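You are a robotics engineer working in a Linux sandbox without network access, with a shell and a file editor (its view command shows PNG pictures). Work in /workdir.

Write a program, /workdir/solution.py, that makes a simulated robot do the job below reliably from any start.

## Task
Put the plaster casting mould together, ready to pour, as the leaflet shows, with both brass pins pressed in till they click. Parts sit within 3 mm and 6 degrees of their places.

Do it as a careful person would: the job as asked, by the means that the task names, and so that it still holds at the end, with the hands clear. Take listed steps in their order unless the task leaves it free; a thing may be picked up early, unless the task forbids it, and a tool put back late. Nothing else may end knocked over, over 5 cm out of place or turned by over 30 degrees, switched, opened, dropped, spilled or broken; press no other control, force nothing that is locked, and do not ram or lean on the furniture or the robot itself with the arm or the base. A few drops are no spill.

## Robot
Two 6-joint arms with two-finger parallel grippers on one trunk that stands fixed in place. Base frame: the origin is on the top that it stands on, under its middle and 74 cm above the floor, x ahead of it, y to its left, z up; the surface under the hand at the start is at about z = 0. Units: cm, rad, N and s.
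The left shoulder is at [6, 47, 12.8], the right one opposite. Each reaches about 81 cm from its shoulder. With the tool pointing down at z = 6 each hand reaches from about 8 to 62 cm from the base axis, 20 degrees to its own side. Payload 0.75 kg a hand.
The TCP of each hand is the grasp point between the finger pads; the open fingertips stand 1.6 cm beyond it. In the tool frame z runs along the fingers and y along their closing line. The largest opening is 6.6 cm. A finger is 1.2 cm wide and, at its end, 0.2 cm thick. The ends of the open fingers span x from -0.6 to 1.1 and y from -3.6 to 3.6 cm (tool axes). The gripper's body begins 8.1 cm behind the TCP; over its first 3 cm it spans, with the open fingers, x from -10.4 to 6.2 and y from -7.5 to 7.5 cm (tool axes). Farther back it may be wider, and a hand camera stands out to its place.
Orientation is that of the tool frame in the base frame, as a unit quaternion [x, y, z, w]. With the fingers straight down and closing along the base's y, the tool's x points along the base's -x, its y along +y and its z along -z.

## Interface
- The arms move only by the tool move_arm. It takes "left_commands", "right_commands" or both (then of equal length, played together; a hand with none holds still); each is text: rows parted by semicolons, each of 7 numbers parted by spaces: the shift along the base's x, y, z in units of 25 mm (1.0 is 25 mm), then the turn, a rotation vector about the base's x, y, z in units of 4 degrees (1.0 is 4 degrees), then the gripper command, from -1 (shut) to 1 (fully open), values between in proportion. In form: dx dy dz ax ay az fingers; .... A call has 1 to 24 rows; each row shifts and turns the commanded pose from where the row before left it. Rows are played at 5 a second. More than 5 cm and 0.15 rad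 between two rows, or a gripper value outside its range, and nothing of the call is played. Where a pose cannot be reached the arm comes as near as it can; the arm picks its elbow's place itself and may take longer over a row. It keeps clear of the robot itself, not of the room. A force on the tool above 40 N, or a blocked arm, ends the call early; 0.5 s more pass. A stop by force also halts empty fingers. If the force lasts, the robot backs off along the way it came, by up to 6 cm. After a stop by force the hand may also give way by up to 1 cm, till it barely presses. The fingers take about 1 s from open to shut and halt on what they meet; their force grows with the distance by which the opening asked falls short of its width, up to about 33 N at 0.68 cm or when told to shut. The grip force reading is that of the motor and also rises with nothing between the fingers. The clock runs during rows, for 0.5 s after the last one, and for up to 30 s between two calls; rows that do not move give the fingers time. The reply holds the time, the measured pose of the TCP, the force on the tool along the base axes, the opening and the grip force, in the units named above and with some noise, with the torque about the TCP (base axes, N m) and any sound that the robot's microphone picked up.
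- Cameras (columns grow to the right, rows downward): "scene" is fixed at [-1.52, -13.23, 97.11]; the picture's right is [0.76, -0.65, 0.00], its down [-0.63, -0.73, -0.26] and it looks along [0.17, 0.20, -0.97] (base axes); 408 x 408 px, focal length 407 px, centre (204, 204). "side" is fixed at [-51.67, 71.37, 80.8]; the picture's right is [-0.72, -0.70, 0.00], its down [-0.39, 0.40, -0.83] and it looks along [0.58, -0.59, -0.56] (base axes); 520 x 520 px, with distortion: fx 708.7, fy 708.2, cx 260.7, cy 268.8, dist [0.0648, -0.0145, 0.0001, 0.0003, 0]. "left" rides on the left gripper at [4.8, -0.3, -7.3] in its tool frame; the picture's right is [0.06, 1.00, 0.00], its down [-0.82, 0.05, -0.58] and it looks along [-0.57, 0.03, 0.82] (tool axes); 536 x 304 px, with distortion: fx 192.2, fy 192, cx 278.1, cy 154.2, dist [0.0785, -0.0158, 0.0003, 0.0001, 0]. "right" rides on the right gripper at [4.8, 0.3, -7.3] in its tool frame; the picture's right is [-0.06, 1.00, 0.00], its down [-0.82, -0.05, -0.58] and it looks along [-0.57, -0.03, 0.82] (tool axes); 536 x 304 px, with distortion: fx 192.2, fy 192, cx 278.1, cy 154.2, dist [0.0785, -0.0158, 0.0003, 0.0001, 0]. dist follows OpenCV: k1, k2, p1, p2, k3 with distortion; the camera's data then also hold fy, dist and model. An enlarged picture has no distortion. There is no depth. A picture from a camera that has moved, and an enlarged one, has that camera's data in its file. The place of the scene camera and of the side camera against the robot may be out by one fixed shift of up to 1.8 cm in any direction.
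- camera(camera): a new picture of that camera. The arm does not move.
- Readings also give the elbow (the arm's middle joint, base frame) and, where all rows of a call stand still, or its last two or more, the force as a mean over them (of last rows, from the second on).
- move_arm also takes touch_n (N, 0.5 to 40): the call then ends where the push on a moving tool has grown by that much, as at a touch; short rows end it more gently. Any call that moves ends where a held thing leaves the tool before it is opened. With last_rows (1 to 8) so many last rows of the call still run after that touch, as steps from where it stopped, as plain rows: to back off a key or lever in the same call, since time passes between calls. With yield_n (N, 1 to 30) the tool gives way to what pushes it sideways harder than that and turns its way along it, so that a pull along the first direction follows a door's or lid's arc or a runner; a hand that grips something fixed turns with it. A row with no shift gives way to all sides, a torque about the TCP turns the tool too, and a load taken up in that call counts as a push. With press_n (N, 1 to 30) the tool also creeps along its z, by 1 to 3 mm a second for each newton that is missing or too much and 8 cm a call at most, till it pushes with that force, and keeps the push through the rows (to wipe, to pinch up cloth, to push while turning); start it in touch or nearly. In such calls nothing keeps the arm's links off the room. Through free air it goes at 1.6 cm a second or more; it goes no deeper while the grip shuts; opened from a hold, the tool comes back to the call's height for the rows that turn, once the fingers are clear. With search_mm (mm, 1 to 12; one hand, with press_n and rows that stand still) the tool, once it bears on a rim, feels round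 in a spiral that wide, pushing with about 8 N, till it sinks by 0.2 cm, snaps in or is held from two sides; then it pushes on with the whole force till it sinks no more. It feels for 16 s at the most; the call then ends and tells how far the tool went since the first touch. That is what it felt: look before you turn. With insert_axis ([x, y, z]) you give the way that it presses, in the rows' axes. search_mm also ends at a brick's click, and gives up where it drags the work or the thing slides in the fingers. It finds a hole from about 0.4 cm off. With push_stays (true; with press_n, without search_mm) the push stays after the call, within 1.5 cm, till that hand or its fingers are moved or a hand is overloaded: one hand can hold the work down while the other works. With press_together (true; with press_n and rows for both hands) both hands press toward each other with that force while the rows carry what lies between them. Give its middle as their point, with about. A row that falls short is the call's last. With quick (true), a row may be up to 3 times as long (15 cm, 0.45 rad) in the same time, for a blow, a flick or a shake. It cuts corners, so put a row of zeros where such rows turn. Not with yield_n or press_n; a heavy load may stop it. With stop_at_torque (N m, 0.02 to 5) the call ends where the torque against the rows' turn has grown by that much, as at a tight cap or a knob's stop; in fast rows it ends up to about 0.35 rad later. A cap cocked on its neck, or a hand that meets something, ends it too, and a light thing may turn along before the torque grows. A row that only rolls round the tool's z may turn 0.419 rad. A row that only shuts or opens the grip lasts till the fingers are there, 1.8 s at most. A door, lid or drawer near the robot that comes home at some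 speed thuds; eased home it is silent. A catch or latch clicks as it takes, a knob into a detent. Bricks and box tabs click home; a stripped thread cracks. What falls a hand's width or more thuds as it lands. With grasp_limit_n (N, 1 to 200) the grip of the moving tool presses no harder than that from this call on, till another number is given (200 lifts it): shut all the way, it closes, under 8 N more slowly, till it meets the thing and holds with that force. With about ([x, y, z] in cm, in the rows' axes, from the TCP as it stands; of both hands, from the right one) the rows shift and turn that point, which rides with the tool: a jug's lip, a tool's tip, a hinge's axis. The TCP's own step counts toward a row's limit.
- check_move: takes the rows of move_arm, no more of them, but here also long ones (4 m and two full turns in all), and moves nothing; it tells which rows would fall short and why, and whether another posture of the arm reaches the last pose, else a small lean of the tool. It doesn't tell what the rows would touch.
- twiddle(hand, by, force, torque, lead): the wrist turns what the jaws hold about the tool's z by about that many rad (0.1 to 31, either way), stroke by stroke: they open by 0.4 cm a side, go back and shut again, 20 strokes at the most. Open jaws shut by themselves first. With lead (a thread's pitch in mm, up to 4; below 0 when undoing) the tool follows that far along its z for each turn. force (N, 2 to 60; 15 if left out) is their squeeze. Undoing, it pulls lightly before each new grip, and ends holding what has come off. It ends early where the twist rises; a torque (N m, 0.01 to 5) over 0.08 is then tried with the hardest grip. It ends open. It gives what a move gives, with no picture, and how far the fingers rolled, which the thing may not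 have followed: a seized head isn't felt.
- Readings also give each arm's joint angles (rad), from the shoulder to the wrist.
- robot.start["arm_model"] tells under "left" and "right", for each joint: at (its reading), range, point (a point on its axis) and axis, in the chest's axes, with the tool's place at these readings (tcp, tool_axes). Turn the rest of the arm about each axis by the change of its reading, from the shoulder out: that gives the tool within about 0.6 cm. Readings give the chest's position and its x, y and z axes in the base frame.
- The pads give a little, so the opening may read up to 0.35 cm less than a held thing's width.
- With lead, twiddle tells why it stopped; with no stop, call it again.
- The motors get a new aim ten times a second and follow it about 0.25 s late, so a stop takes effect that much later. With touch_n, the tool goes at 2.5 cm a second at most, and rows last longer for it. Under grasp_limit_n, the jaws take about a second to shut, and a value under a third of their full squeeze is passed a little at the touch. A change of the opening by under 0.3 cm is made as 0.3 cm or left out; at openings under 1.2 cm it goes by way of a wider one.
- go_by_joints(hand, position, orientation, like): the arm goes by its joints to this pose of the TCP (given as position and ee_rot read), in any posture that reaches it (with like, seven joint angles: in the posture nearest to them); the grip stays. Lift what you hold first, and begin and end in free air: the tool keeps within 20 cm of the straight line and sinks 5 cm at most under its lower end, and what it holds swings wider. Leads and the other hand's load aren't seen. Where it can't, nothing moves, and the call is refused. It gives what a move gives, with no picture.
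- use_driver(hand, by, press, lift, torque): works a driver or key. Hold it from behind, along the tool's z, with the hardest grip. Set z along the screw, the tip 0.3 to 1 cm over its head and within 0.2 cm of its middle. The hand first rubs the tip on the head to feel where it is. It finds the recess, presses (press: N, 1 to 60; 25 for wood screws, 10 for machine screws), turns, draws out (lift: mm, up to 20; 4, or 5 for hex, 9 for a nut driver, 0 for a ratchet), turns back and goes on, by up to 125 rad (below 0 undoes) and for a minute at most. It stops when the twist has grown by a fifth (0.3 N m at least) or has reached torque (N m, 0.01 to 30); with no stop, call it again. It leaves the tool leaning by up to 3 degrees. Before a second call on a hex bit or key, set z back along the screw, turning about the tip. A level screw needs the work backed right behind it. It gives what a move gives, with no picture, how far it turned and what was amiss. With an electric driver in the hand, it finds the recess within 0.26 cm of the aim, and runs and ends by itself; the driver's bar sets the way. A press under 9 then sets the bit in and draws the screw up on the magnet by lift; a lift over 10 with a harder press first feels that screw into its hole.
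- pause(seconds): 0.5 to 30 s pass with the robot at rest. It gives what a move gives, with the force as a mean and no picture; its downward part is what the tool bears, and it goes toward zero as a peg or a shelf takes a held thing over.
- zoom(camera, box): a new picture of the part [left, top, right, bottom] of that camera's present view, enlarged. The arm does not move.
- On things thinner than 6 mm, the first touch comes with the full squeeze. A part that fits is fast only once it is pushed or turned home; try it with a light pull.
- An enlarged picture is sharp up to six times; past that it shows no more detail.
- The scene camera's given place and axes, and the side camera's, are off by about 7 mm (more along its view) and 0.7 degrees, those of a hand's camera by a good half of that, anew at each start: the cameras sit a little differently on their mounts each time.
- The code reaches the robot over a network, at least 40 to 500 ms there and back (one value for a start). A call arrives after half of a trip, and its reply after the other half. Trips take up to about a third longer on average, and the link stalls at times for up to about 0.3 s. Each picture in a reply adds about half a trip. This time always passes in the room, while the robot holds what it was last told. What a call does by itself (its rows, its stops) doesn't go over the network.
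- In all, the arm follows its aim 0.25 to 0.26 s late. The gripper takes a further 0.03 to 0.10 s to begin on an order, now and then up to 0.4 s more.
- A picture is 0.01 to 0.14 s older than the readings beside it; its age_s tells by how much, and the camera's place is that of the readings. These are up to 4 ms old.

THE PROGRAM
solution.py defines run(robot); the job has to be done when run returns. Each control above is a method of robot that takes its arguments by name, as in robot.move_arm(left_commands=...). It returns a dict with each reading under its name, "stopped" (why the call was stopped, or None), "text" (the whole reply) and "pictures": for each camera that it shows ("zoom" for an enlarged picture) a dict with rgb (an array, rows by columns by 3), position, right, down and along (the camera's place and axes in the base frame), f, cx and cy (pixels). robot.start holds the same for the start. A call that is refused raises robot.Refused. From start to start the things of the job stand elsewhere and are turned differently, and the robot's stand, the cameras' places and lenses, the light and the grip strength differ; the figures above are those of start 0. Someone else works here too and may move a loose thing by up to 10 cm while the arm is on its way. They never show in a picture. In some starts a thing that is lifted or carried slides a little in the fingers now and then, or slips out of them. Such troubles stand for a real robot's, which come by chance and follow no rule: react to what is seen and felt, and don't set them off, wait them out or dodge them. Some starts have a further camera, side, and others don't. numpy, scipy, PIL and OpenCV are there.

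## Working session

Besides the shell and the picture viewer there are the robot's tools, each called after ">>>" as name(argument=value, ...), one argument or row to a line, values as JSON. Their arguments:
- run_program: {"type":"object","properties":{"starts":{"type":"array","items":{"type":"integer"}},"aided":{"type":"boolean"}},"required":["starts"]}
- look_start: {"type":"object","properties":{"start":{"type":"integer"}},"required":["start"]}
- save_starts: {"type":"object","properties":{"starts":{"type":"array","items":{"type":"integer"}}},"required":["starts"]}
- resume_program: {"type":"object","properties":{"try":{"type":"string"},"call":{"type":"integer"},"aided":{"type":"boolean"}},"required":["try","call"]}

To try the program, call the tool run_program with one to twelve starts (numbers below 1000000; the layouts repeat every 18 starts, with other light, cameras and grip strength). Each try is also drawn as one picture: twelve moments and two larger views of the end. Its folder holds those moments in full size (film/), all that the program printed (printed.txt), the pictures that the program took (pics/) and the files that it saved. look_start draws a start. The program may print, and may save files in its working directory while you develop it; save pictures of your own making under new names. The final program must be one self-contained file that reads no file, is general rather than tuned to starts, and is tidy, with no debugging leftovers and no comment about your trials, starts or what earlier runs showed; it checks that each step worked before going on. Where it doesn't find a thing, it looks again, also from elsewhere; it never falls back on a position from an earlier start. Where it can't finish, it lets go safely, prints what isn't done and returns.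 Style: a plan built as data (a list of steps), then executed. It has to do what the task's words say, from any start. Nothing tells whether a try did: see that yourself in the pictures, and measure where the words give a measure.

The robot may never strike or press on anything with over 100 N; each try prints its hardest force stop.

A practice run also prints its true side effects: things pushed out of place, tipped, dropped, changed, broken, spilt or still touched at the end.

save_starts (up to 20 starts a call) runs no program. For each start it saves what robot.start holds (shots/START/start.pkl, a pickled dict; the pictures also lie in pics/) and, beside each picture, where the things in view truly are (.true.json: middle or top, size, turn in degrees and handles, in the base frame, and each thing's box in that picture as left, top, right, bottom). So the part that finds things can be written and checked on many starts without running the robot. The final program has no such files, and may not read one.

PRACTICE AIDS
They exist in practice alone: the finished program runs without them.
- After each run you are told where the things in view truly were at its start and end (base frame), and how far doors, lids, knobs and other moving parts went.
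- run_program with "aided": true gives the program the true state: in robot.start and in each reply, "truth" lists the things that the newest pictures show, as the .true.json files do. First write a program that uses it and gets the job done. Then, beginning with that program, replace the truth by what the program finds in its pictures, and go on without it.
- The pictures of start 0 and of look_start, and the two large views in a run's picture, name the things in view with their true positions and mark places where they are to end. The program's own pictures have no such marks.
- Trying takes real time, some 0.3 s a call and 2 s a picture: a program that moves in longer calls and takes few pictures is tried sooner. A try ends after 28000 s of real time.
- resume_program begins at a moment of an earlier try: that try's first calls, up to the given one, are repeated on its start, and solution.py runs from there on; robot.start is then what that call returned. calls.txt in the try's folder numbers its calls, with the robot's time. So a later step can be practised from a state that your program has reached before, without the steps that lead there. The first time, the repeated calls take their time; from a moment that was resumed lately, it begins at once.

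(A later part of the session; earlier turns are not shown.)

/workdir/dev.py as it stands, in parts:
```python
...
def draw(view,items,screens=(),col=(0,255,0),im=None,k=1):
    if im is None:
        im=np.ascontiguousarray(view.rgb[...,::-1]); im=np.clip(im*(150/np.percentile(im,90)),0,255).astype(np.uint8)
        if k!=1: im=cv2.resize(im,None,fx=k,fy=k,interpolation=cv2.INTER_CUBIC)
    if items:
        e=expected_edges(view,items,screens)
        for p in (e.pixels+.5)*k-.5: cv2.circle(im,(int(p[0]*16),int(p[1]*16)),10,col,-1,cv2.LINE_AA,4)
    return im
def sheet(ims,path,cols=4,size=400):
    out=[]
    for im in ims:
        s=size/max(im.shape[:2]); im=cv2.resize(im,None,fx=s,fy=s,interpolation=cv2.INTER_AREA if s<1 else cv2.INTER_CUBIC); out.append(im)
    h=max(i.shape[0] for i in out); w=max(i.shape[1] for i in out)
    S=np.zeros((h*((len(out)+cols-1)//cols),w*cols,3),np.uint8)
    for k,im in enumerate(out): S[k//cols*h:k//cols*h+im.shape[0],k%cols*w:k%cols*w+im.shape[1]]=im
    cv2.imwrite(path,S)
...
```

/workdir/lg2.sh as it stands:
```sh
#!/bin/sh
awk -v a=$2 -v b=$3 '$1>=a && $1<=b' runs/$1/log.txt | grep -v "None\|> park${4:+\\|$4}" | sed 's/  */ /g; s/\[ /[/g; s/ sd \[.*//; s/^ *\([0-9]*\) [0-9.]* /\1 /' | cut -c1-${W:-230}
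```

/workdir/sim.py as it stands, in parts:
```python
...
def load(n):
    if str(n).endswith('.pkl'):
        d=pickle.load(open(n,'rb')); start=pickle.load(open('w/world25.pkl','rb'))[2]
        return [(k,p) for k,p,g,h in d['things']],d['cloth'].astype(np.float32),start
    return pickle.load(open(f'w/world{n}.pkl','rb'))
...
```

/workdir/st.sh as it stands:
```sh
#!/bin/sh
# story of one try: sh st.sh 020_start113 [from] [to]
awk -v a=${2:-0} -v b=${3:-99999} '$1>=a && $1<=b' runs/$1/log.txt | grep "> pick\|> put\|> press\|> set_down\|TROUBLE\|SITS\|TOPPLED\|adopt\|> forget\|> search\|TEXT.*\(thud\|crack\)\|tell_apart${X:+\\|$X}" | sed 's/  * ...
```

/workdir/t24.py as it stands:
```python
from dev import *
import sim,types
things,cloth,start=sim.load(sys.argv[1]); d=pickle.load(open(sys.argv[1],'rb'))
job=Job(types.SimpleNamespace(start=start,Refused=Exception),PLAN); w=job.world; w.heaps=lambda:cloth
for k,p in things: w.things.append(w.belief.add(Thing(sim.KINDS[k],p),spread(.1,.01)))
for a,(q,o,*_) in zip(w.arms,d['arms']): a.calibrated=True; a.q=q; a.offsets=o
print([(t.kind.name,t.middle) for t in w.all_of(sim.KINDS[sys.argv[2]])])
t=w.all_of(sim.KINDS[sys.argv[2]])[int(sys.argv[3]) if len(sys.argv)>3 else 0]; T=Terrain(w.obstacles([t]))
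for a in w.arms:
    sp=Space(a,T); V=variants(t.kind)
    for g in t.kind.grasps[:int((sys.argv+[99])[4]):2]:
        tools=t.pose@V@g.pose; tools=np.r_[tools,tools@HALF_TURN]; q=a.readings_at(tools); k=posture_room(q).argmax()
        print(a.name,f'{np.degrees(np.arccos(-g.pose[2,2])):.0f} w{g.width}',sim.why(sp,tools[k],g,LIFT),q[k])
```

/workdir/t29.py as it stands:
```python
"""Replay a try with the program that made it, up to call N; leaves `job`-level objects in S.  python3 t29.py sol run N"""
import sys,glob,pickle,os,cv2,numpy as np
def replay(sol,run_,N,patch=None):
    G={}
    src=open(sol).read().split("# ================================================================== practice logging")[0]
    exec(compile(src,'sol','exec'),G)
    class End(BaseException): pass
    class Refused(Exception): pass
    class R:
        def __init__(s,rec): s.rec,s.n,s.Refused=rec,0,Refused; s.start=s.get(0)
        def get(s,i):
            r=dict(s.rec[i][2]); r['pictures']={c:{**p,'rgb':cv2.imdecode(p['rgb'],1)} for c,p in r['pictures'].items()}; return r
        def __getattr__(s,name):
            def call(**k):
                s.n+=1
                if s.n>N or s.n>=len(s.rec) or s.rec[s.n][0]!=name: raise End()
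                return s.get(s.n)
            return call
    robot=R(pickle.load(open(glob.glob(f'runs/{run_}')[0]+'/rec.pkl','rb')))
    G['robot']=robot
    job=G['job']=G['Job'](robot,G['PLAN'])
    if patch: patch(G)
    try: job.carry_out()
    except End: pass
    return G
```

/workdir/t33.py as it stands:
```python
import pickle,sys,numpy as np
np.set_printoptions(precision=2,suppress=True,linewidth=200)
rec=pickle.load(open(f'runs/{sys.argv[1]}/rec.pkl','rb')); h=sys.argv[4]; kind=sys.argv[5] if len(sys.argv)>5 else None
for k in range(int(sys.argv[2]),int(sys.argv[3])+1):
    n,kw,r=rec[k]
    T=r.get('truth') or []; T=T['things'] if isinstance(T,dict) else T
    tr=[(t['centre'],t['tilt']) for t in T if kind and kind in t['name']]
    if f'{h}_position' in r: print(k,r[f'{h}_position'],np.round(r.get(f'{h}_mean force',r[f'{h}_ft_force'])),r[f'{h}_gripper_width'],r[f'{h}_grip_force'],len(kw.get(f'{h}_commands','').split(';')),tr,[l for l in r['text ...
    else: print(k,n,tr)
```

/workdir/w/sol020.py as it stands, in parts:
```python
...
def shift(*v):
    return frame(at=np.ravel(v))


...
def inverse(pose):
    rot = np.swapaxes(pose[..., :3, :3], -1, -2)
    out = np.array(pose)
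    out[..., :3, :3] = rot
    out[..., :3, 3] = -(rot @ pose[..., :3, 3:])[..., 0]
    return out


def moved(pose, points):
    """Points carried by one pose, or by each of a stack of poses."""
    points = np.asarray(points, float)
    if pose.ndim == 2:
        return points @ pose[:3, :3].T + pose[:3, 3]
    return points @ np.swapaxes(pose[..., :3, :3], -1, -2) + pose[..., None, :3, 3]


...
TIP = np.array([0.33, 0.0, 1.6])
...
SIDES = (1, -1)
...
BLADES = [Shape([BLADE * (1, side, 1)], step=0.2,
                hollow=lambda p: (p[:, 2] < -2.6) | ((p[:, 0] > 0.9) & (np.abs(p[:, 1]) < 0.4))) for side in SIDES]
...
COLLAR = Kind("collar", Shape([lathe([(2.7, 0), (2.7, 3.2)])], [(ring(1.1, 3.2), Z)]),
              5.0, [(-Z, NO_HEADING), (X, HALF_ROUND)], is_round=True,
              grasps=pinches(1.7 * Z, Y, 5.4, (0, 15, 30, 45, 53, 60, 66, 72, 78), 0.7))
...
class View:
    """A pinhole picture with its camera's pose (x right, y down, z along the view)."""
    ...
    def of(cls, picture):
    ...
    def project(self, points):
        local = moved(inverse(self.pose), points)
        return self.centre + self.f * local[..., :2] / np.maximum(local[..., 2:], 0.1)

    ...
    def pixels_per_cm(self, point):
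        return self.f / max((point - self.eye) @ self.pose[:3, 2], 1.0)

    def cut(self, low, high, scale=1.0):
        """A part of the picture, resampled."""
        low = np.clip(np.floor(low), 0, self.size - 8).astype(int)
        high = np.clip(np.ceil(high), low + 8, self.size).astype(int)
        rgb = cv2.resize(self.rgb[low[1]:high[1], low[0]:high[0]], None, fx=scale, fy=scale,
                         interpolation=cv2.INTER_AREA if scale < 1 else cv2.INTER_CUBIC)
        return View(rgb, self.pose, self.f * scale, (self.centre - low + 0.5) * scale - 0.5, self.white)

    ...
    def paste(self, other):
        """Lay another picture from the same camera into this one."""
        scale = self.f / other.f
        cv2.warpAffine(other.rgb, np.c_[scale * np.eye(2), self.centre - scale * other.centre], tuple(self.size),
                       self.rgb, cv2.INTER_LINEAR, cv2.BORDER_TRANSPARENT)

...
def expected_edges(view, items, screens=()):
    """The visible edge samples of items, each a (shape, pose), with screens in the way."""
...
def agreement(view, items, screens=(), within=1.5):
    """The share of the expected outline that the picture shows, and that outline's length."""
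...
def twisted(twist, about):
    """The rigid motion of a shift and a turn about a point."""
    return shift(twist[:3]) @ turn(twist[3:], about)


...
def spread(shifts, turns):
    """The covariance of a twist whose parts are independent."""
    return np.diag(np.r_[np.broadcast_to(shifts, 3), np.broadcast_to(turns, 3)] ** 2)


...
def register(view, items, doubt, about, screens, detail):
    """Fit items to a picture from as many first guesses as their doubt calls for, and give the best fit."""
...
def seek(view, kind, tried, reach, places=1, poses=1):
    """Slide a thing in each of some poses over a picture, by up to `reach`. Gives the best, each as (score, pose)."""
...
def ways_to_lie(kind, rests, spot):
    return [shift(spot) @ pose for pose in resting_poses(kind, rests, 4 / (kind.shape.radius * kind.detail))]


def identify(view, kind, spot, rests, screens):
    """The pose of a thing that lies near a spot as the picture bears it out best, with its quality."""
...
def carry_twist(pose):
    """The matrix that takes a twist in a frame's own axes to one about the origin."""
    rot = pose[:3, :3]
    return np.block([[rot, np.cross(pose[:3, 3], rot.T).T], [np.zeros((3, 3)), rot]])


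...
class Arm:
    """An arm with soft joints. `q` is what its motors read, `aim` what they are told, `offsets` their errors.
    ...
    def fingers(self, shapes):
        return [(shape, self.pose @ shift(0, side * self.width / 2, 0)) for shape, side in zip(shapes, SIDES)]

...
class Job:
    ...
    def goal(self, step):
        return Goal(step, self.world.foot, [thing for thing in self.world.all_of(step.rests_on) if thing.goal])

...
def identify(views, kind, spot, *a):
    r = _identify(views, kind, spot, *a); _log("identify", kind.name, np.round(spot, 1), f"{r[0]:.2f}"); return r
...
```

View /workdir/w/m0.png

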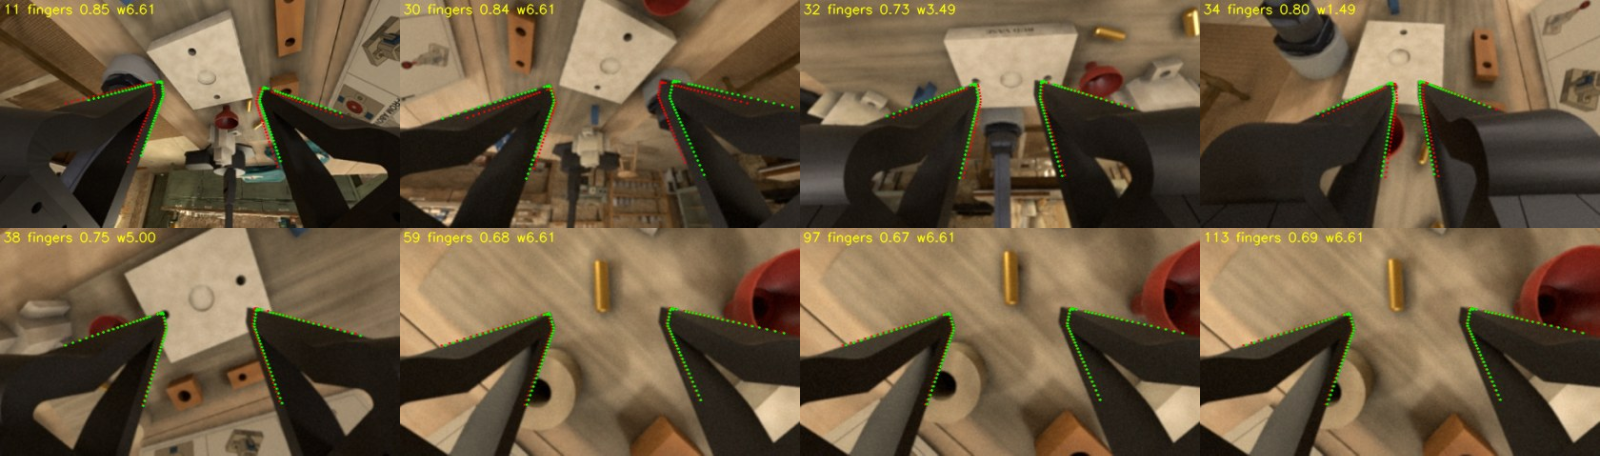

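```bash
cd /workdir && cat > t34.py <<'EOF'
from dev import *
import types
out={}
for d in sorted(glob.glob('runs/019*')+glob.glob('runs/020*')):
    rec=pickle.load(open(d+'/rec.pkl','rb')); dec=lambda p:{**p,'rgb':cv2.imdecode(p['rgb'],1)}
    st=dict(rec[0][2]); st['pictures']={c:dec(p) for c,p in st['pictures'].items()}
    calls=[int(l.split()[0]) for l in open(d+'/log.txt') if ' fingers ' in l and 'offsets' in l]
    S={n:[(View.of(st['pictures'][n]),st[f'{n}_gripper_width'])] for n in ('left','right')}; last=st
    for k,(name,kw,r) in enumerate(rec[1:],1):
        if name=='move_arm': last=r
        if k in calls and name=='camera' and len(S[kw['camera']])<9: n=kw['camera']; S[n].append((View.of(dec(r['pictures'][n])),last[f'{n}_gripper_width']))
    robot=types.SimpleNamespace(start=st)
    for n in S:
        a=Arm(robot,n); out[d[5:],n]=(inverse(a.pose)@S[n][0][0].pose,[(v.rgb,v.f,v.centre,w) for v,w in S[n]])
pickle.dump(out,open('w/fingers.pkl','wb'))
EOF
python3 t34.py; cat > t35.py <<'EOF'
from dev import *
D=pickle.load(open('w/fingers.pkl','rb')); R={}
def blades(w): return [(s,shift(0,side*w/2,0)) for s,side in zip(BLADES,SIDES)]
def one(mount,rgb,f,c,w):
    v=View(rgb,mount,f,c); items=blades(w); about=expected_edges(v,items).points.mean(0)
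    sl=carry_twist(shift(-about))@carry_twist(mount); doubt=sl@spread((.25,.25,.5),.005)@sl.T+spread(.025,.003)
    m=twisted(register(v,items,doubt,about,[],8.0).closest,about); return v,m
for key,(mount,shots) in D.items():
    F=[one(mount,*s) for s in shots]; tips=np.array([moved(m,TIP)-TIP for v,m in F])*10; med=np.median(tips,0); e=np.linalg.norm(tips-med,axis=1)
    ag=[agreement(v,[(s,m@p) for s,p in blades(sh[3])])[0] for (v,m),sh in zip(F,shots)]
    print(*key,med.round(1),' '.join(f"{x:.1f}"+(f"(w{s[3]:.0f} a{a:.2f})" if x>2 else '') for x,s,a in zip(e,shots,ag)))
EOF
python3 t35.py
```

```text
019_start10 left [ 1.7 -3.  -3.5] 0.0 0.1 0.4 1.6 0.2 0.4 0.2 0.1 0.0
019_start10 right [-6.2 -0.1 12.1] 0.1 0.3 1.0 5.1(w2 a0.93) 0.4 0.1 0.0 0.0 0.1
019_start11 left [-7.7 -0.1  5.4] 0.2 0.0 1.2 5.1(w2 a0.94) 0.7 0.3 0.3 0.0 0.1
019_start11 right [ 8.3  5.8 -1.4] 0.1 0.0 0.7 2.5(w2 a0.91) 0.1 0.0 0.0 0.2
019_start12 left [-4.  -2.8 -2.2] 0.2 0.7 0.6 4.3(w2 a0.88) 0.0 0.1 0.1 0.1 0.3
019_start12 right [-3.3  1.6  4.4] 0.3 0.1 0.8 3.9(w2 a0.92) 0.4 0.1 0.1 0.1 0.1
019_start13 left [ 2.4  1.7 -2.6] 0.1 0.0 0.5 2.8(w1 a0.95) 0.2 0.0 0.3 0.0 0.0
019_start13 right [2.6 2.3 3.5] 0.0 0.2 0.8 3.8(w1 a0.95) 0.2 0.0 0.1 0.1 0.1
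019_start14 left [-3.  -0.4  4.5] 0.1 0.1 0.5 3.1(w2 a0.92) 0.1 0.2 0.3 0.1
019_start14 right [-4.2  2.2  2.5] 0.0 0.1 0.7 2.7(w2 a0.94) 0.2 0.0 0.1 0.2 0.2
019_start15 left [ 4.2  0.4 -1. ] 0.1 0.1 0.2 1.9 0.1 0.1 0.1 0.1 0.1
019_start15 right [-4.1 -0.   2.1] 0.0 0.1 0.4 2.3(w2 a0.91) 0.2 0.0 0.1 0.1 0.1
019_start16 left [ 1.8 -0.9 -6.6] 0.0 0.0 0.7 2.2(w2 a0.93) 0.3 0.0 0.3 0.1
019_start16 right [ 0.2 -3.2  0.1] 0.1 0.1 1.0 3.0(w2 a0.92) 0.5 0.0 0.1 0.1 0.1
019_start17 left [-5.9 -0.6  1.3] 0.2 0.1 0.6 2.4(w2 a0.92) 0.3 0.0 0.1 0.2 0.0
019_start17 right [ 1.1 -4.4 -2.6] 0.1 0.3 0.6 4.4(w2 a0.91) 0.3 0.2 0.4 0.0 0.2
019_start3 left [ 5.7  0.8 -4.9] 0.1 0.1 0.2 1.8 0.1 0.1 0.1 0.1 0.1
019_start3 right [-3.  -1.  -2.8] 0.1 0.2 0.1 2.0 0.0 0.0 0.3 0.0 0.0
019_start4 left [-5.2  2.1 -8.2] 0.2 0.0 0.3 2.8(w2 a0.89) 0.2 0.2 0.1 0.1 0.1
019_start4 right [-1.3  0.2  5.3] 0.2 0.1 1.2 4.2(w2 a0.94) 0.3 0.2 0.1 0.1 0.0
019_start5 left [-4.5 -2.7  3.3] 0.0 0.1 0.4 3.0(w1 a0.85) 0.4 0.1 0.6 0.3 0.0
019_start5 right [-5.5 -3.5  7.1] 0.0 10.0(w7 a0.86) 0.6 4.6(w1 a0.85) 0.3 0.3 0.1 0.0 0.1
019_start9 left [ 1.6 -1.4 -4.3] 0.0 0.1 0.4 1.1 0.3 0.0 0.1
019_start9 right [-0.6  1.8 -2.9] 0.0 0.0 0.5 2.7(w2 a0.85) 0.4 0.0 0.1 0.1 0.0
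020_start109 left [ 1.8 -1.7 -3.6] 0.0 0.2 0.6 2.4(w2 a0.88) 0.2 0.0 0.1 0.1 0.2
020_start109 right [-2.7 -2.7 -3. ] 0.1 0.1 0.6 2.8(w2 a0.94) 0.2 0.2 0.3 0.1 0.1
020_start111 left [ 4.3  1.1 -2.3] 0.2 0.3 0.4 2.6(w2 a0.95) 0.2 0.4 0.2 0.2
020_start111 right [ 0.7 -2.8 -1.2] 0.0 0.2 0.7 2.8(w2 a0.95) 0.3 0.1 0.1 0.0 0.2
020_start113 left [-1.1 -1.7 -0.7] 0.1 0.0 0.7 2.8(w2 a0.86) 0.4 0.1 0.1 0.3 0.1
020_start113 right [ 3.9 -2.1 -3.9] 0.1 0.1 0.6 2.8(w2 a0.92) 0.2 0.1 0.1 0.4 0.2
020_start114 left [ 1.  -0.1 -0.6] 0.0 0.2 0.8 2.5(w2 a0.94) 0.4 0.1 0.1 0.1 0.0
020_start114 right [-5.2 -1.5  3.2] 0.1 0.2 0.8 3.9(w2 a0.91) 0.1 0.4 0.2 0.1 0.2
020_start115 left [4.5 0.4 3.8] 0.1 0.0 0.0 1.8 0.0 12.5(w7 a0.81)
020_start115 right [-3.  -2.2  2.3] 0.1 0.1 0.3 2.6(w2 a0.88) 0.1 0.0 0.2 0.1 0.0
020_start116 left [-1.   3.   1.2] 0.1 0.0 0.4 3.3(w2 a0.88) 0.1 0.1 0.0 0.3 0.1
020_start116 right [-7.8 -0.9  5.1] 0.1 0.3 0.4 4.1(w2 a0.88) 0.0 0.1 0.3 0.0 0.1
020_start117 left [0.7 2.  2.4] 0.4 0.5 0.3 3.2(w2 a0.92) 0.0 0.5 0.5 3.1(w2 a0.86) 0.3
020_start117 right [ 3.   4.8 -6. ] 0.0 0.0 0.6 2.2(w2 a0.88) 0.3 0.1 0.1 0.1 0.4
020_start119 left [2.1 0.5 3.6] 0.0 0.1 0.5 2.4(w2 a0.94) 0.2 0.3 0.0 0.1 0.0
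020_start119 right [-1.9 -2.1  1.2] 0.0 0.3 0.6 3.9(w2 a0.93) 0.2 0.0 0.0 0.1 0.0
020_start120 left [-0.  -1.   2.8] 0.1 0.2 0.3 5.0(w1 a0.89) 0.0
020_start120 right [ 1.7 -2.5  2.6] 0.2 0.0 0.3 4.5(w1 a0.90) 0.1 0.1 0.2 0.2 0.3
020_start121 left [-0.4 -0.5  5.9] 0.0 0.1 0.2 3.7(w2 a0.95) 0.0 0.4 0.3
020_start121 right [-4.5  0.   3.3] 0.1 0.1 0.7 3.7(w2 a0.94) 0.2 0.0 0.1 0.0 0.1
020_start123 left [-0.7  4.2  1. ] 0.0 0.1 0.3 3.8(w2 a0.78) 0.0 0.1
020_start123 right [3.1 0.2 3.7] 0.0 0.0 0.6 3.6(w2 a0.94) 0.1 0.1 0.1 0.0 0.0
020_start124 left [-1.6  4.1  5.3] 0.3 0.1 1.2 4.3(w1 a0.91) 0.2 0.1 0.1 0.1 0.1
020_start124 right [ 2.7 -0.2 -0.8] 0.4 10.0(w7 a0.85) 0.7 4.1(w1 a0.88) 0.0 1.0 1.0 0.7 0.6
```

```bash
cd /workdir && grep -c "heard" runs/020_start124/log.txt; grep "heard" runs/020_start124/log.txt | cut -c1-80; grep -H "left the tool\|has slipped" runs/0{17,18,19,20}_*/log.txt | grep TROUBLE | sed 's/  */ /g; s/runs.//; s/.log.txt//' | cut -c1-130; sh st.sh 020_start113 40 900
```

```text
4
 131  317.0     TEXT heard: snap
 309  648.8     TEXT heard: snap
 395  797.5     TEXT heard: pop
 521 1019.0     TEXT heard: snap
018_start2: 300 479.4 TROUBLE the left arm was stopped: stopped in row 7 (left hand): the held thing left the tool; the commanded 
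018_start2: 534 794.8 TROUBLE the left arm was stopped: stopped in row 9 (left hand): the held thing left the tool; the commanded 
019_start16: 61 147.4 TROUBLE the right arm was stopped: stopped in row 6 (right hand): the held thing left the tool; the commande
019_start17: 381 623.7 TROUBLE the left arm was stopped: stopped in row 9 (left hand): the held thing left the tool; the commanded
019_start17: 448 742.2 TROUBLE the right arm was stopped: stopped in row 8 (right hand): the held thing left the tool; the command
020_start109: 398 720.5 TROUBLE the left arm was stopped: stopped in row 6 (left hand): the held thing left the tool; the commande
020_start113: 70 171.1 TROUBLE the left arm was stopped: stopped in row 11 (left hand): the held thing left the tool; the commande
020_start113: 192 365.0 TROUBLE the right arm was stopped: stopped in row 7 (right hand): the held thing left the tool; the comman
020_start113: 408 735.0 TROUBLE the right arm was stopped: stopped in row 18 (right hand): the held thing left the tool; the comma
020_start114: 754 1210.1 TROUBLE the left arm was stopped: stopped in row 7 (left hand): the held thing left the tool; the command
020_start119: 464 738.3 TROUBLE the right arm was stopped: stopped in row 8 (right hand): the held thing left the tool; the comman
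44 (pin@[17.9 -0.2 1.8] cost 2.1 left lean 47 w1.2 )
68 > put left G([21.62 -12.44 2.55])
70 TROUBLE the left arm  11 (left hand): the held thing left the tool
70 > forget pin@[19.7 -10.6 7.9]
80 adopt pin@[20.1 -14.1 4.2] tilt 93
80 (pin@[20. -14.1 4.6] cost 3.0 left lean 54 w1.2 )
101 > put left G([21.65 -12.46 2.56])
147 SITS first pin [-0.4 -0. 5.6] 0.6deg TRUE [0. -0. 5.] t179
147 > press pin@[21.7 -12.5 5.1]
169 SITS first pin [0.1 -0.3 0.1] 0.0deg TRUE [0. -0. -0.] t180
169 (pin@[24.9 -3.8 1.8] cost 6.4 right lean 54 w1.2 )
192 TROUBLE the right arm  7 (right hand): the held thing left the tool
192 > forget pin@[25.1 -3.5 5.8]
203 adopt pin@[26. -3.3 0.2] tilt 84
203 (pin@[25.5 -3.2 2.6] cost 2.7 right lean 47 w1.2 )
207 (pin@[25.7 -3.3 1.8] cost 9.5 left lean 61 w1.2 )
228 > put left G([10.92 -12.71 2.54])
255 SITS second pin [-0.3 -0.4 10.2] 0.4deg TRUE [0. -1. 11.] t1
255 > press pin@[10.9 -12.8 5.6]
283 SITS second pin [-0.3 -0.4 0. ] 0.0deg TRUE [0. -1. 0.] t1
283 (half@[14.7 -24.9 6.3] cost 0.0 right lean 10 w5.2 )
304 > put right G([16.27 -12.55 3.97])
351 SITS first half [0.5 0.4 -0.3] 0.2deg TRUE [0. 0. -0.] t0
351 (half@[18.3 27. 6.3] cost 5.1 left lean 10 w5.2 stop P([20.7 4. 1.2]
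370 > set_down left 3 poses
385 (half@[17.4 5.8 6.4] cost 0.0 right lean 20 w5.2 )
407 > put right G([16.28 -12.56 3.97])
408 TROUBLE the right arm  18 (right hand): the held thing left the tool
410 > set_down right
432 > forget half@[19.8 -12.4 9.1]
432 > forget half@[14.8 -26.2 6.3]
432 > forget pin@[10.9 -12.7 4.6]
432 adopt half@[12.5 -13.6 11.5] tilt 18
438 > search [half,pin]
452 adopt half@[41.4 -2.3 6.7] tilt 12
455 > forget half@[41.4 -2.2 6.6]
465 adopt half@[40.5 -0.4 6.2] tilt 19
467 > forget half@[40.4 -0.5 6.4]
480 adopt half@[21.8 -20.3 8.5] tilt 2
482 > forget half@[22. -20.4 8.8]
486 adopt half@[19.8 -12.5 9.1] tilt 0
488 TROUBLE the second pin is not to be found
504 > search [pin]
522 adopt pin@[10.7 -12.7 4.6] tilt 0
```

```bash
cd /workdir && sh lg2.sh 020_start113 404 433 | cut -c1-150;  python3 t33.py 020_start113 404 412 right half | cut -c1-180; ls runs/020_start113 | grep -v "^o0" | head -30; ls runs/020_start113/film
```

```text
404 push 1.04 lim 4 -> 0.97 -3,-3,-9.7|0,1,2
405 jaws 0.00 -> 5.18
407 o189 right half True q0.63 seen0.92 d18 mm [-0.2 -3.1 -22.4] deg [0.7 -0.9 0.6]
407 > put right G([16.28 -12.56 3.97])
407 > travel right P([14.4 -12.5 19.1] z[-0.33 -0.04 -0.94] x[-0.94 -0. 0.33])
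408 TEXT stopped in row 18 (right hand): the held thing left the tool; the commanded pose is now the measured one
408 TROUBLE the right arm was stopped: stopped in row 18 (right hand): the held thing left the tool; the commanded pose is now the measured one
408 > take_stock
408 > get_clear right
410 > set_down right
410 > travel right P([16.2 -28.6 15.9] z[-0.2 0.27 -0.94] x[-0.46 0.83 0.33])
412 settle 1 calls miss mm [-0.5 -0. -0.8] 0.9deg
421 push 3.00 lim 4 -> 3.17 0,-0,-3.2|1,-0,3 1,-0,-7.1|1,0,2 0,1,-10.3|0,1,2 -0,0,-13.8|0,0,3 -1,-1,-18.0|-0,1,3 -1,-0,-21.6|-0,1,3 -0,-0,-25.3|-0,1,3
422 jaws 6.40 -> 6.36
424 > get_clear left
424 > survey
432 o190 scene foot True q0.71 seen0.54 d0 mm [-0. 0. 0.] deg [-0. -0. -0.]
432 o191 scene funnel True q0.84 seen1.00 d0 mm [-0. 0. -0.1] deg [0. 0.1 -0. ]
432 o192 scene half False q0.28 seen1.00 d2 mm [0.2 -0.3 -0. ] deg [0.1 0. 0. ]
432 o193 scene half False q0.02 seen1.00 d0 mm [0.3 0.1 0. ] deg [-0. 0. 0.5]
432 o194 scene collar True q0.78 seen1.00 d0 mm [-0. 0. -0.] deg [-0. 0. -0.]
432 o195 scene clamp True q0.82 seen1.00 d0 mm [0. 0.1 0. ] deg [0.1 -0. 0. ]
432 o196 scene clamp True q0.89 seen1.00 d0 mm [0. 0. -0.] deg [-0. 0. 0.]
432 o196 scene pin True q0.71 seen0.15 d0 mm [0.1 0.1 -0. ] deg [-0. 0. 0.]
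432 o197 scene pin False q0.04 seen0.66 d0 mm [0.1 0. 0. ] deg [-0. 0. 0.]
432 > forget half@[19.8 -12.4 9.1]
432 > forget half@[14.8 -26.2 6.3]
432 > forget pin@[10.9 -12.7 4.6]
432 identify half [23.4 -10. 4. ] 0.22
432 identify half [13.6 -15.4 4. ] 0.54
432 identify half [36.8 40.5 0.8] 0.20
432 identify half [11.9 -4.7 0.8] 0.17
432 identify half [42.9 39.6 0.8] 0.21
432 identify half [27.6 -14.9 0.8] 0.20
432 identify half [43.8 -3.3 0.8] 0.23
432 o198 scene half True q0.56 seen1.00 d0 mm [-0.2 0.3 2.1] deg [-0. -0.1 0.1]
432 adopt half@[12.5 -13.6 11.5] tilt 18
432 identify half [26.2 -14.3 0.8] 0.21
432 identify half [30.4 40.6 0.8] 0.20
432 identify half [27.1 -7.3 0.8] 0.20
432 identify half [27.7 -22.3 0.8] 0.13
432 identify half [26.1 48.2 0.8] 0.22
432 identify half [9.1 -16.5 4. ] 0.19
432 identify half [42.8 47.2 0.8] 0.21
432 identify half [28. 1.8 0.8] 0.32
432 identify half [18. -0.7 0.8] 0.29
432 identify half [21.1 -13.4 4. ] 0.58
432 identify half [18.4 -6.9 4. ] 0.25
432 identify half [31.5 -6. 0.8] 0.45
432 identify half [1.4 7.5 0.8] 0.35
432 identify half [34.5 -12.6 0.8] 0.24
432 identify pin [6.4 -30.6 0.8] 0.00
432 identify pin [21.9 -13.9 4. ] 0.00
432 identify pin [6.4 -32.2 0.8] 0.00
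432 identify pin [6.2 -28.8 0.8] 0.00
404 [19.5, 4.67, 9.5] [0. 1. 2.] 6.38 0.0 3 [([20.1, -12.4, 9.1], 0), ([17.6, 5.8, 6.3], 0)] []
405 [19.51, 4.7, 9.46] [ 0. -1.  2.] 5.18 29.4 4 [([20.1, -12.4, 9.1], 0), ([17.5, 5.6, 6.3], 0)] []
406 [19.6, 4.69, 12.82] [-0. -2. -5.] 5.16 29.2 9 [([20.1, -12.4, 9.1], 0), ([17.6, 5.4, 7.2], 0)] []
407 camera [([20.1, -12.4, 9.1], 0), ([17.6, 5.4, 7.2], 0)]
408 [14.99, -12.01, 18.44] [-0.  1.  2.] 2.02 0.0 18 [([20.2, -12.5, 9.1], 0), ([12.8, -13.6, 11.6], 18)] ['stopped in row 18 (right hand): the held thing left the tool; the comman
409 [15.04, -11.96, 23.85] [-0. -1. -3.] 0.0 23.7 9 [([20.2, -12.5, 9.1], 0), ([12.8, -13.6, 11.6], 18)] []
410 [14.98, -12.14, 24.2] [-3. -5. -3.] 0.0 23.6 1 [([20.2, -12.5, 9.1], 0), ([12.8, -13.6, 11.6], 18)] []
411 [17.03, -28.83, 16.22] [2. 3. 2.] 0.0 23.7 18 [([20.2, -12.5, 9.1], 0), ([12.8, -13.6, 11.6], 18)] []
412 [16.98, -28.78, 13.65] [ 1. -0.  3.] 0.0 23.0 6 [([20.2, -12.5, 9.1], 0), ([12.8, -13.6, 11.6], 18)] []
calls.txt
film
film.png
log.txt
pics
printed.txt
rec.pkl
solution.py
world0044.pkl
world0070.pkl
world0080.pkl
world0192.pkl
world0203.pkl
world0408.pkl
world0488.pkl
world0523.pkl
00_0s.png
01_49s.png
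02_102s.png
03_149s.png
04_227s.png
05_313s.png
06_472s.png
07_646s.png
08_769s.png
09_910s.png
10_1179s.png
11_1320s.png
```

```bash
cd /workdir && sh st.sh 020_start114 700 900; ls runs/020_start114/world* | tail -3; python3 t24.py runs/020_start114/$(ls runs/020_start114 | grep world | tail -1) collar | cut -c1-130; python3 - <<'EOF'
import pickle,cv2,numpy as np
rec=pickle.load(open('runs/020_start114/rec.pkl','rb'))
print([t for t in rec[-1][2]['truth'] if 'collar' in t['name']] if isinstance(rec[-1][2]['truth'],list) else '')
ims=[cv2.imdecode(p['rgb'],1)[...,::-1] for k in range(754,768) for p in rec[k][2]['pictures'].values()]
from dev import sheet
sheet(ims[:8],'w/m0.png',4,400)
EOF
```

```text
701 > put right G([61.01 -7.69 5.73])
731 SITS second clamp [0.4 -1.2 0. ] 1.0deg TRUE [1. -0. 1.] t0
731 (collar@[46.6 10.3 2.8] cost 5.3 left lean 60 w5.4 )
753 > put left G([55.91 -7.6 13.54])
754 TROUBLE the left arm  7 (left hand): the held thing left the tool
754 > forget collar@[45.8 -0.6 16.3]
767 adopt collar@[60.2 -1.2 7.2] tilt 92
767 TROUBLE no way was found to bring the collar
772 TROUBLE no way was found to bring the collar
777 TROUBLE no way was found to bring the collar
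782 TROUBLE no way was found to bring the collar
787 TROUBLE no way was found to bring the collar
792 TROUBLE no way was found to bring the collar
797 TROUBLE no way was found to bring the collar
runs/020_start114/world0787.pkl
runs/020_start114/world0792.pkl
runs/020_start114/world0797.pkl
[('collar', array([60.15, -1.25,  6.78]))]
[{'name': 'plaster collar', 'centre': [50.7, 3.1, 3.8], 'size': [5.4, 5.4, 3.2], 'yaw': 111.0, 'tilt': 90, 'foot_top_z': [0.5, 7.1]}]Traceback (most recent call last):
  File "/workdir/t24.py", line 11, in <module>
    for g in t.kind.grasps[:int((sys.argv+[99])[4]):2]:
                                ~~~~~~~~~~~~~~~^^^
IndexError: list index out of range
```

View /workdir/w/m0.png

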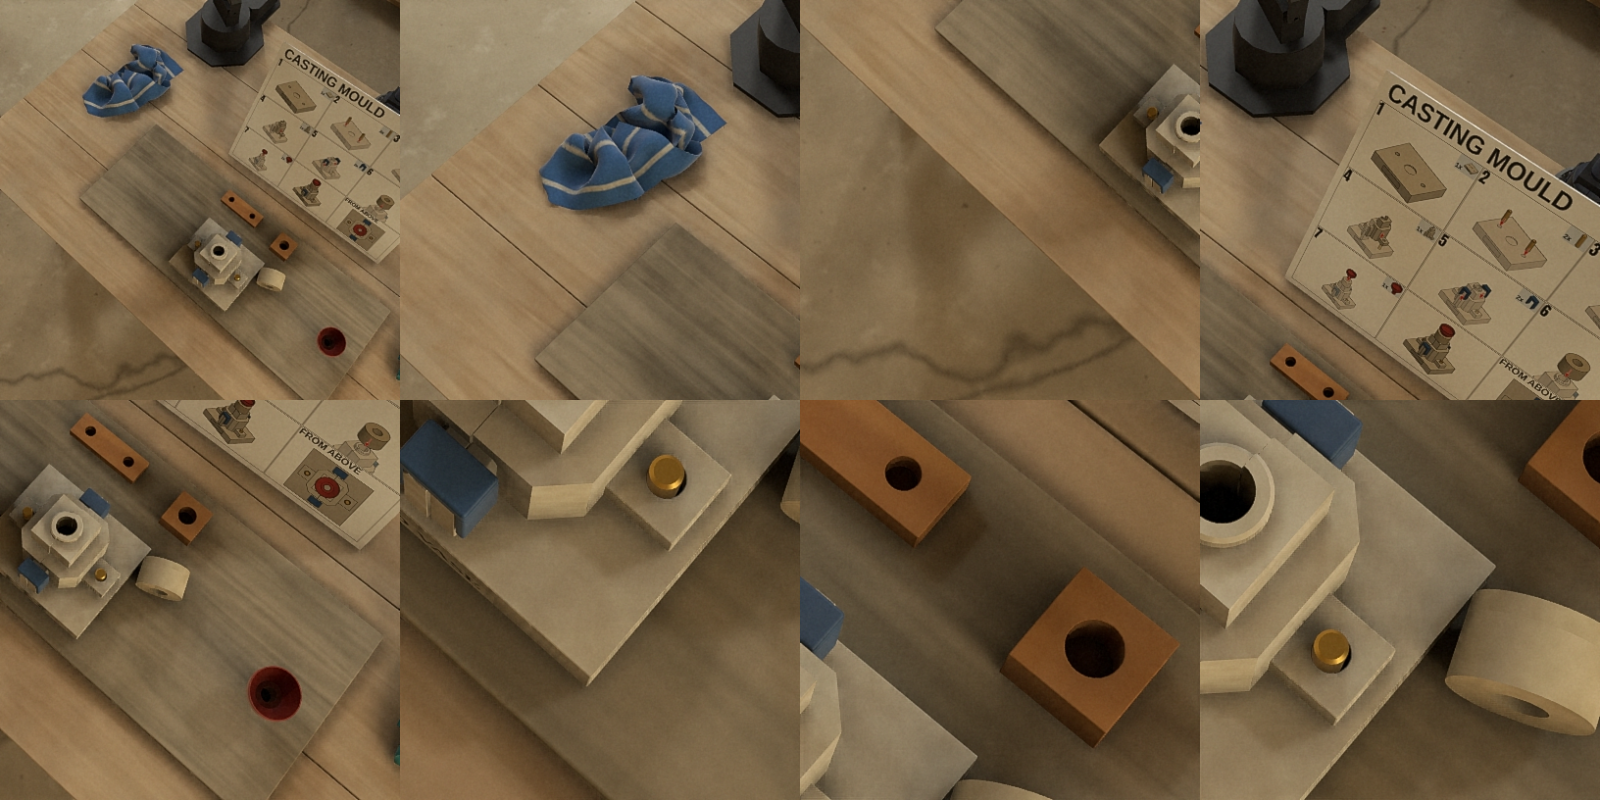

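```bash
cd /workdir && sh lg2.sh 020_start114 755 772 "True q" | cut -c1-120; grep "collar" runs/020_start114/log.txt | awk '$1>=760 && $1<=773' | grep "^ *[0-9]* *[0-9.]* *o[0-9]" | cut -c1-100
```

```text
755 > survey
762 identify collar [56.4 -7.3 14.4] 0.36
762 identify collar [51.3 3.5 0.8] 0.27
762 identify collar [56.5 -2.3 5.6] 0.28
762 identify collar [60.2 -2.3 4. ] 0.23
762 identify collar [34.2 -51.5 0.8] 0.26
762 identify collar [32.9 -46.7 0.8] 0.21
762 identify collar [27.4 -49.3 0.8] 0.20
762 identify collar [56.4 -7.3 14.4] 0.36
762 identify collar [51. 3.5 0.8] 0.27
762 identify collar [26.9 -55.6 0.8] 0.27
762 identify collar [30.5 9.9 0.8] 0.18
762 identify collar [57. -2.3 5.6] 0.29
762 identify collar [60.6 -6.9 8.8] 0.13
762 identify collar [45.4 -55.9 0.8] 0.28
762 identify collar [60.3 -1.2 4. ] 0.65
763 identify collar [60.3 -1.2 4. ] 0.71
763 identify collar [43.3 -2.9 0.8] 0.45
764 identify collar [43.3 -2.9 0.8] 0.51
764 identify collar [52.5 -1.6 4. ] 0.67
765 identify collar [52.5 -1.6 4. ] 0.68
765 identify collar [30.8 5.4 0.8] 0.54
766 identify collar [30.8 5.4 0.8] 0.53
766 identify collar [56.4 -5.9 13.6] 0.62
766 identify collar [30.5 16.8 0.8] 0.68
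767 identify collar [30.5 16.8 0.8] 0.66
767 identify collar [38.2 -53.5 0.8] 0.40
767 adopt collar@[60.2 -1.2 7.2] tilt 92
767 > advance collar
767 > make_sure collar@[60.1 -1.3 6.8]
767 TROUBLE no way was found to bring the collar
767 > take_stock
767 > get_clear right
767 > get_clear left
767 > survey
772 > advance collar
772 > make_sure collar@[60.1 -1.3 6.8]
772 TROUBLE no way was found to bring the collar
772 > take_stock
772 > get_clear right
772 > get_clear left
772 > survey
 767 1217.7     o288 scene collar True q0.66 seen1.00 d0 mm [-3.1  0.4  0.4] deg [0.  0.  0.1] sd [1
 772 1217.7     o295 scene collar True q0.66 seen1.00 d0 mm [ 0.  0. -0.] deg [ 0. -0.  0.] sd [0.7 
```

```bash
cd /workdir && cat > t30.py <<'EOF'
from t29 import *
import dev,pickle
def patch(G):
    W=G['World']; f=W.find
    def find(self,camera,view,kind):
        if G['robot'].n>750 and kind.name=='collar':
            pickle.dump(dict(view=(view.rgb,view.pose,view.f,view.centre,view.white),things=[(t.kind.name,t.pose,t.goal and t.goal.step.name) for t in self.things],cloth=self.cloth),open('w/c114.pkl','wb')); print('saved'); sys.exit()
        return f(self,camera,view,kind)
    W.find=find
G=replay('w/sol020.py','020_start114',767,patch)
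EOF
time python3 t30.py; cat > t36.py <<'EOF'
from dev import *
d=pickle.load(open('w/c114.pkl','rb')); v=View(*d['view']); print(v.size,v.f)
for sp in ((50.7,3.1,1.2),(51.3,3.5,.8),(60.3,-1.2,4)):
    sp=np.array(sp)
    for s,p in seek(v,COLLAR,ways_to_lie(COLLAR,COLLAR.rests[1:],sp),3,places=2): print(sp,f'{s:.2f}',moved(p,COLLAR.shape.centre),p[:3,2])
    s,p=identify(v,COLLAR,sp,COLLAR.rests[1:],[]); print(' identify',s,moved(p,COLLAR.shape.centre),p[:3,2])
    if sp[2]==1.2: best=p
c=v.project(np.array([55,-1,3.])); vv=v.cut(c-130,c+130)
cv2.imwrite('w/m0.png',draw(vv,[(COLLAR.shape,best),(COLLAR.shape,p)],k=3))
EOF
python3 t36.py
```

```text
real	1m34.519s
user	1m38.238s
sys	0m0.671s
Traceback (most recent call last):
  File "/workdir/t36.py", line 2, in <module>
    d=pickle.load(open('w/c114.pkl','rb')); v=View(*d['view']); print(v.size,v.f)
                  ~~~~^^^^^^^^^^^^^^^^^^^
FileNotFoundError: [Errno 2] No such file or directory: 'w/c114.pkl'
```

View /workdir/w/m0.png

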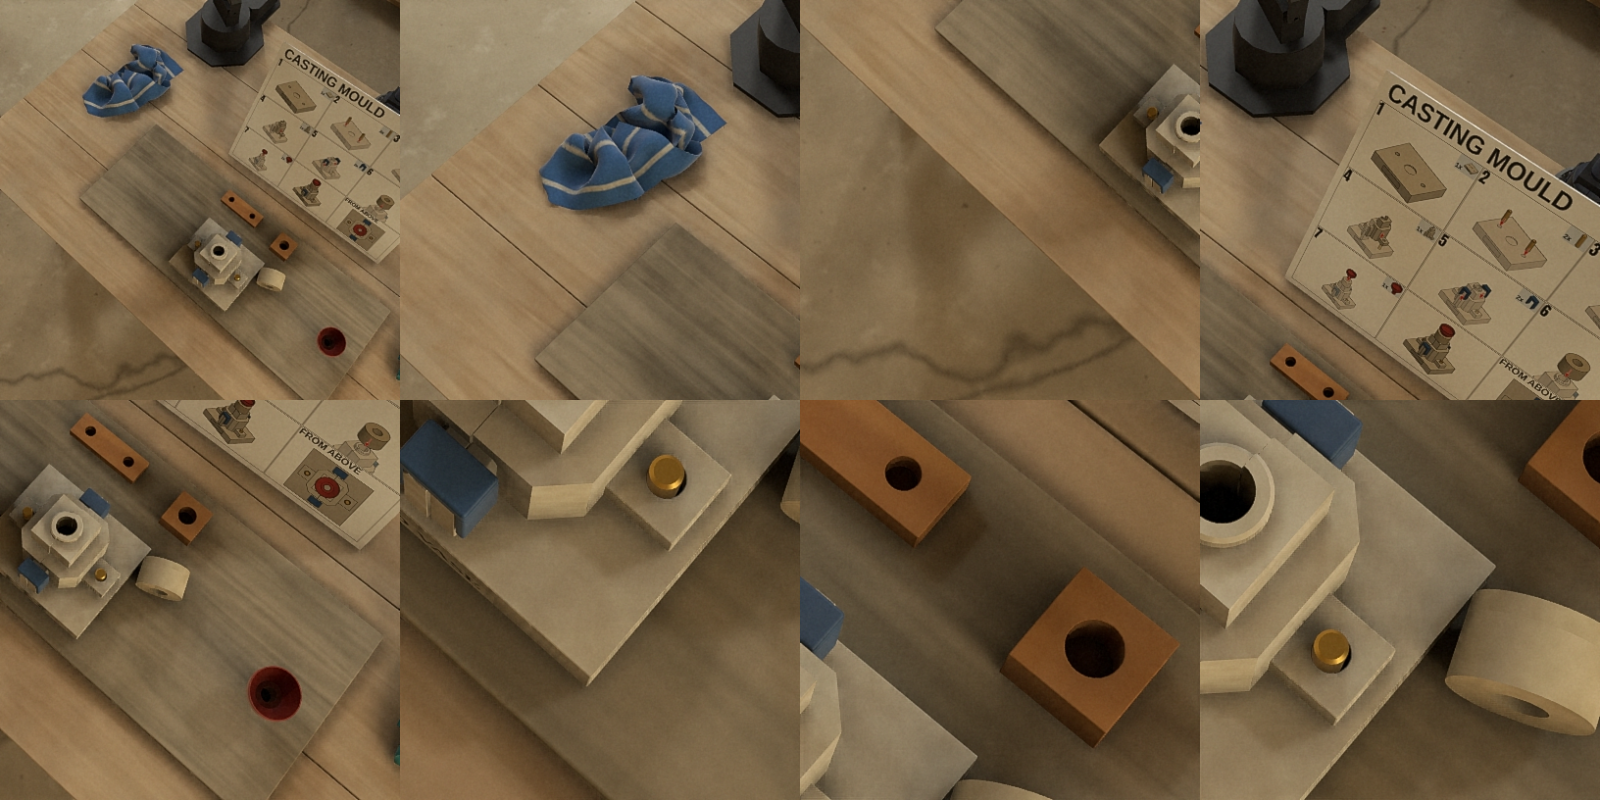

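```bash
cd /workdir && cat > t36.py <<'EOF'
from dev import *
rec=pickle.load(open('runs/020_start114/rec.pkl','rb')); dec=lambda p:{**p,'rgb':cv2.imdecode(p['rgb'],1)}
V=[View.of(dec(p)) for k in range(756,763) for p in rec[k][2]['pictures'].values()]
v=V[0]; v=v.cut((0,0),v.size,8.5/v.pixels_per_cm(np.array([35,0,0.])))
for o in V[1:]: v.paste(o)
pickle.dump((v.rgb,v.pose,v.f,v.centre),open('w/c114.pkl','wb'))
B=[]
for sp in ((50.7,3.1,1.2),(51.3,3.5,.8),(60.3,-1.2,4)):
    sp=np.array(sp)
    for s,p in seek(v,COLLAR,ways_to_lie(COLLAR,COLLAR.rests[1:],sp),3,places=2): print(sp,f'{s:.2f}',moved(p,COLLAR.shape.centre),p[:3,2])
    s,p=identify(v,COLLAR,sp,COLLAR.rests[1:],[]); print(' identify',s,moved(p,COLLAR.shape.centre),p[:3,2]); B.append(p)
c=v.project(np.array([55,-1,3.])); vv=v.cut(c-110,c+110)
ims=[draw(vv,[(COLLAR.shape,B[0]),(COLLAR.shape,B[2])],k=3)]
for d in sorted(glob.glob('runs/0[12][0-9]*/log.txt')):
    for l in open(d):
        if 'HELD collar' in l and float(l.split('ray [')[1].split(']')[0].split()[2])>0.25:
            n=int(l.split()[0]); r=pickle.load(open(d[:-7]+'rec.pkl','rb'))
            k=max(k for k in range(n) if r[k][0]=='camera'); ims.append(cv2.imdecode(list(r[k][2]['pictures'].values())[0]['rgb'],1)[...,::-1]); print(d,l[:150]); break
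sheet(ims[:4],'w/m0.png',2,660)
EOF
python3 t36.py
```

```text
[50.7  3.1  1.2] 0.41 [51.18  3.47  3.9 ] [0.97 0.26 0.  ]
[50.7  3.1  1.2] 0.22 [48.75  1.33  3.9 ] [0. 1. 0.]
 identify 0.741979354715042 [51.22  3.21  4.  ] [ 0.94  0.35 -0.  ]
[51.3  3.5  0.8] 0.42 [51.01  3.53  3.5 ] [0.97 0.26 0.  ]
[51.3  3.5  0.8] 0.23 [51.95  1.22  3.5 ] [-0.26  0.97  0.  ]
 identify 0.7387613723450278 [51.16  3.22  3.78] [ 0.94  0.35 -0.  ]
[60.3 -1.2  4. ] 0.59 [60.43 -1.35  6.7 ] [0. 1. 0.]
[60.3 -1.2  4. ] 0.45 [56.82 -1.46  6.7 ] [0. 1. 0.]
 identify 0.6569623521856891 [60.16 -1.3   6.54] [ 0.    1.   -0.04]
```

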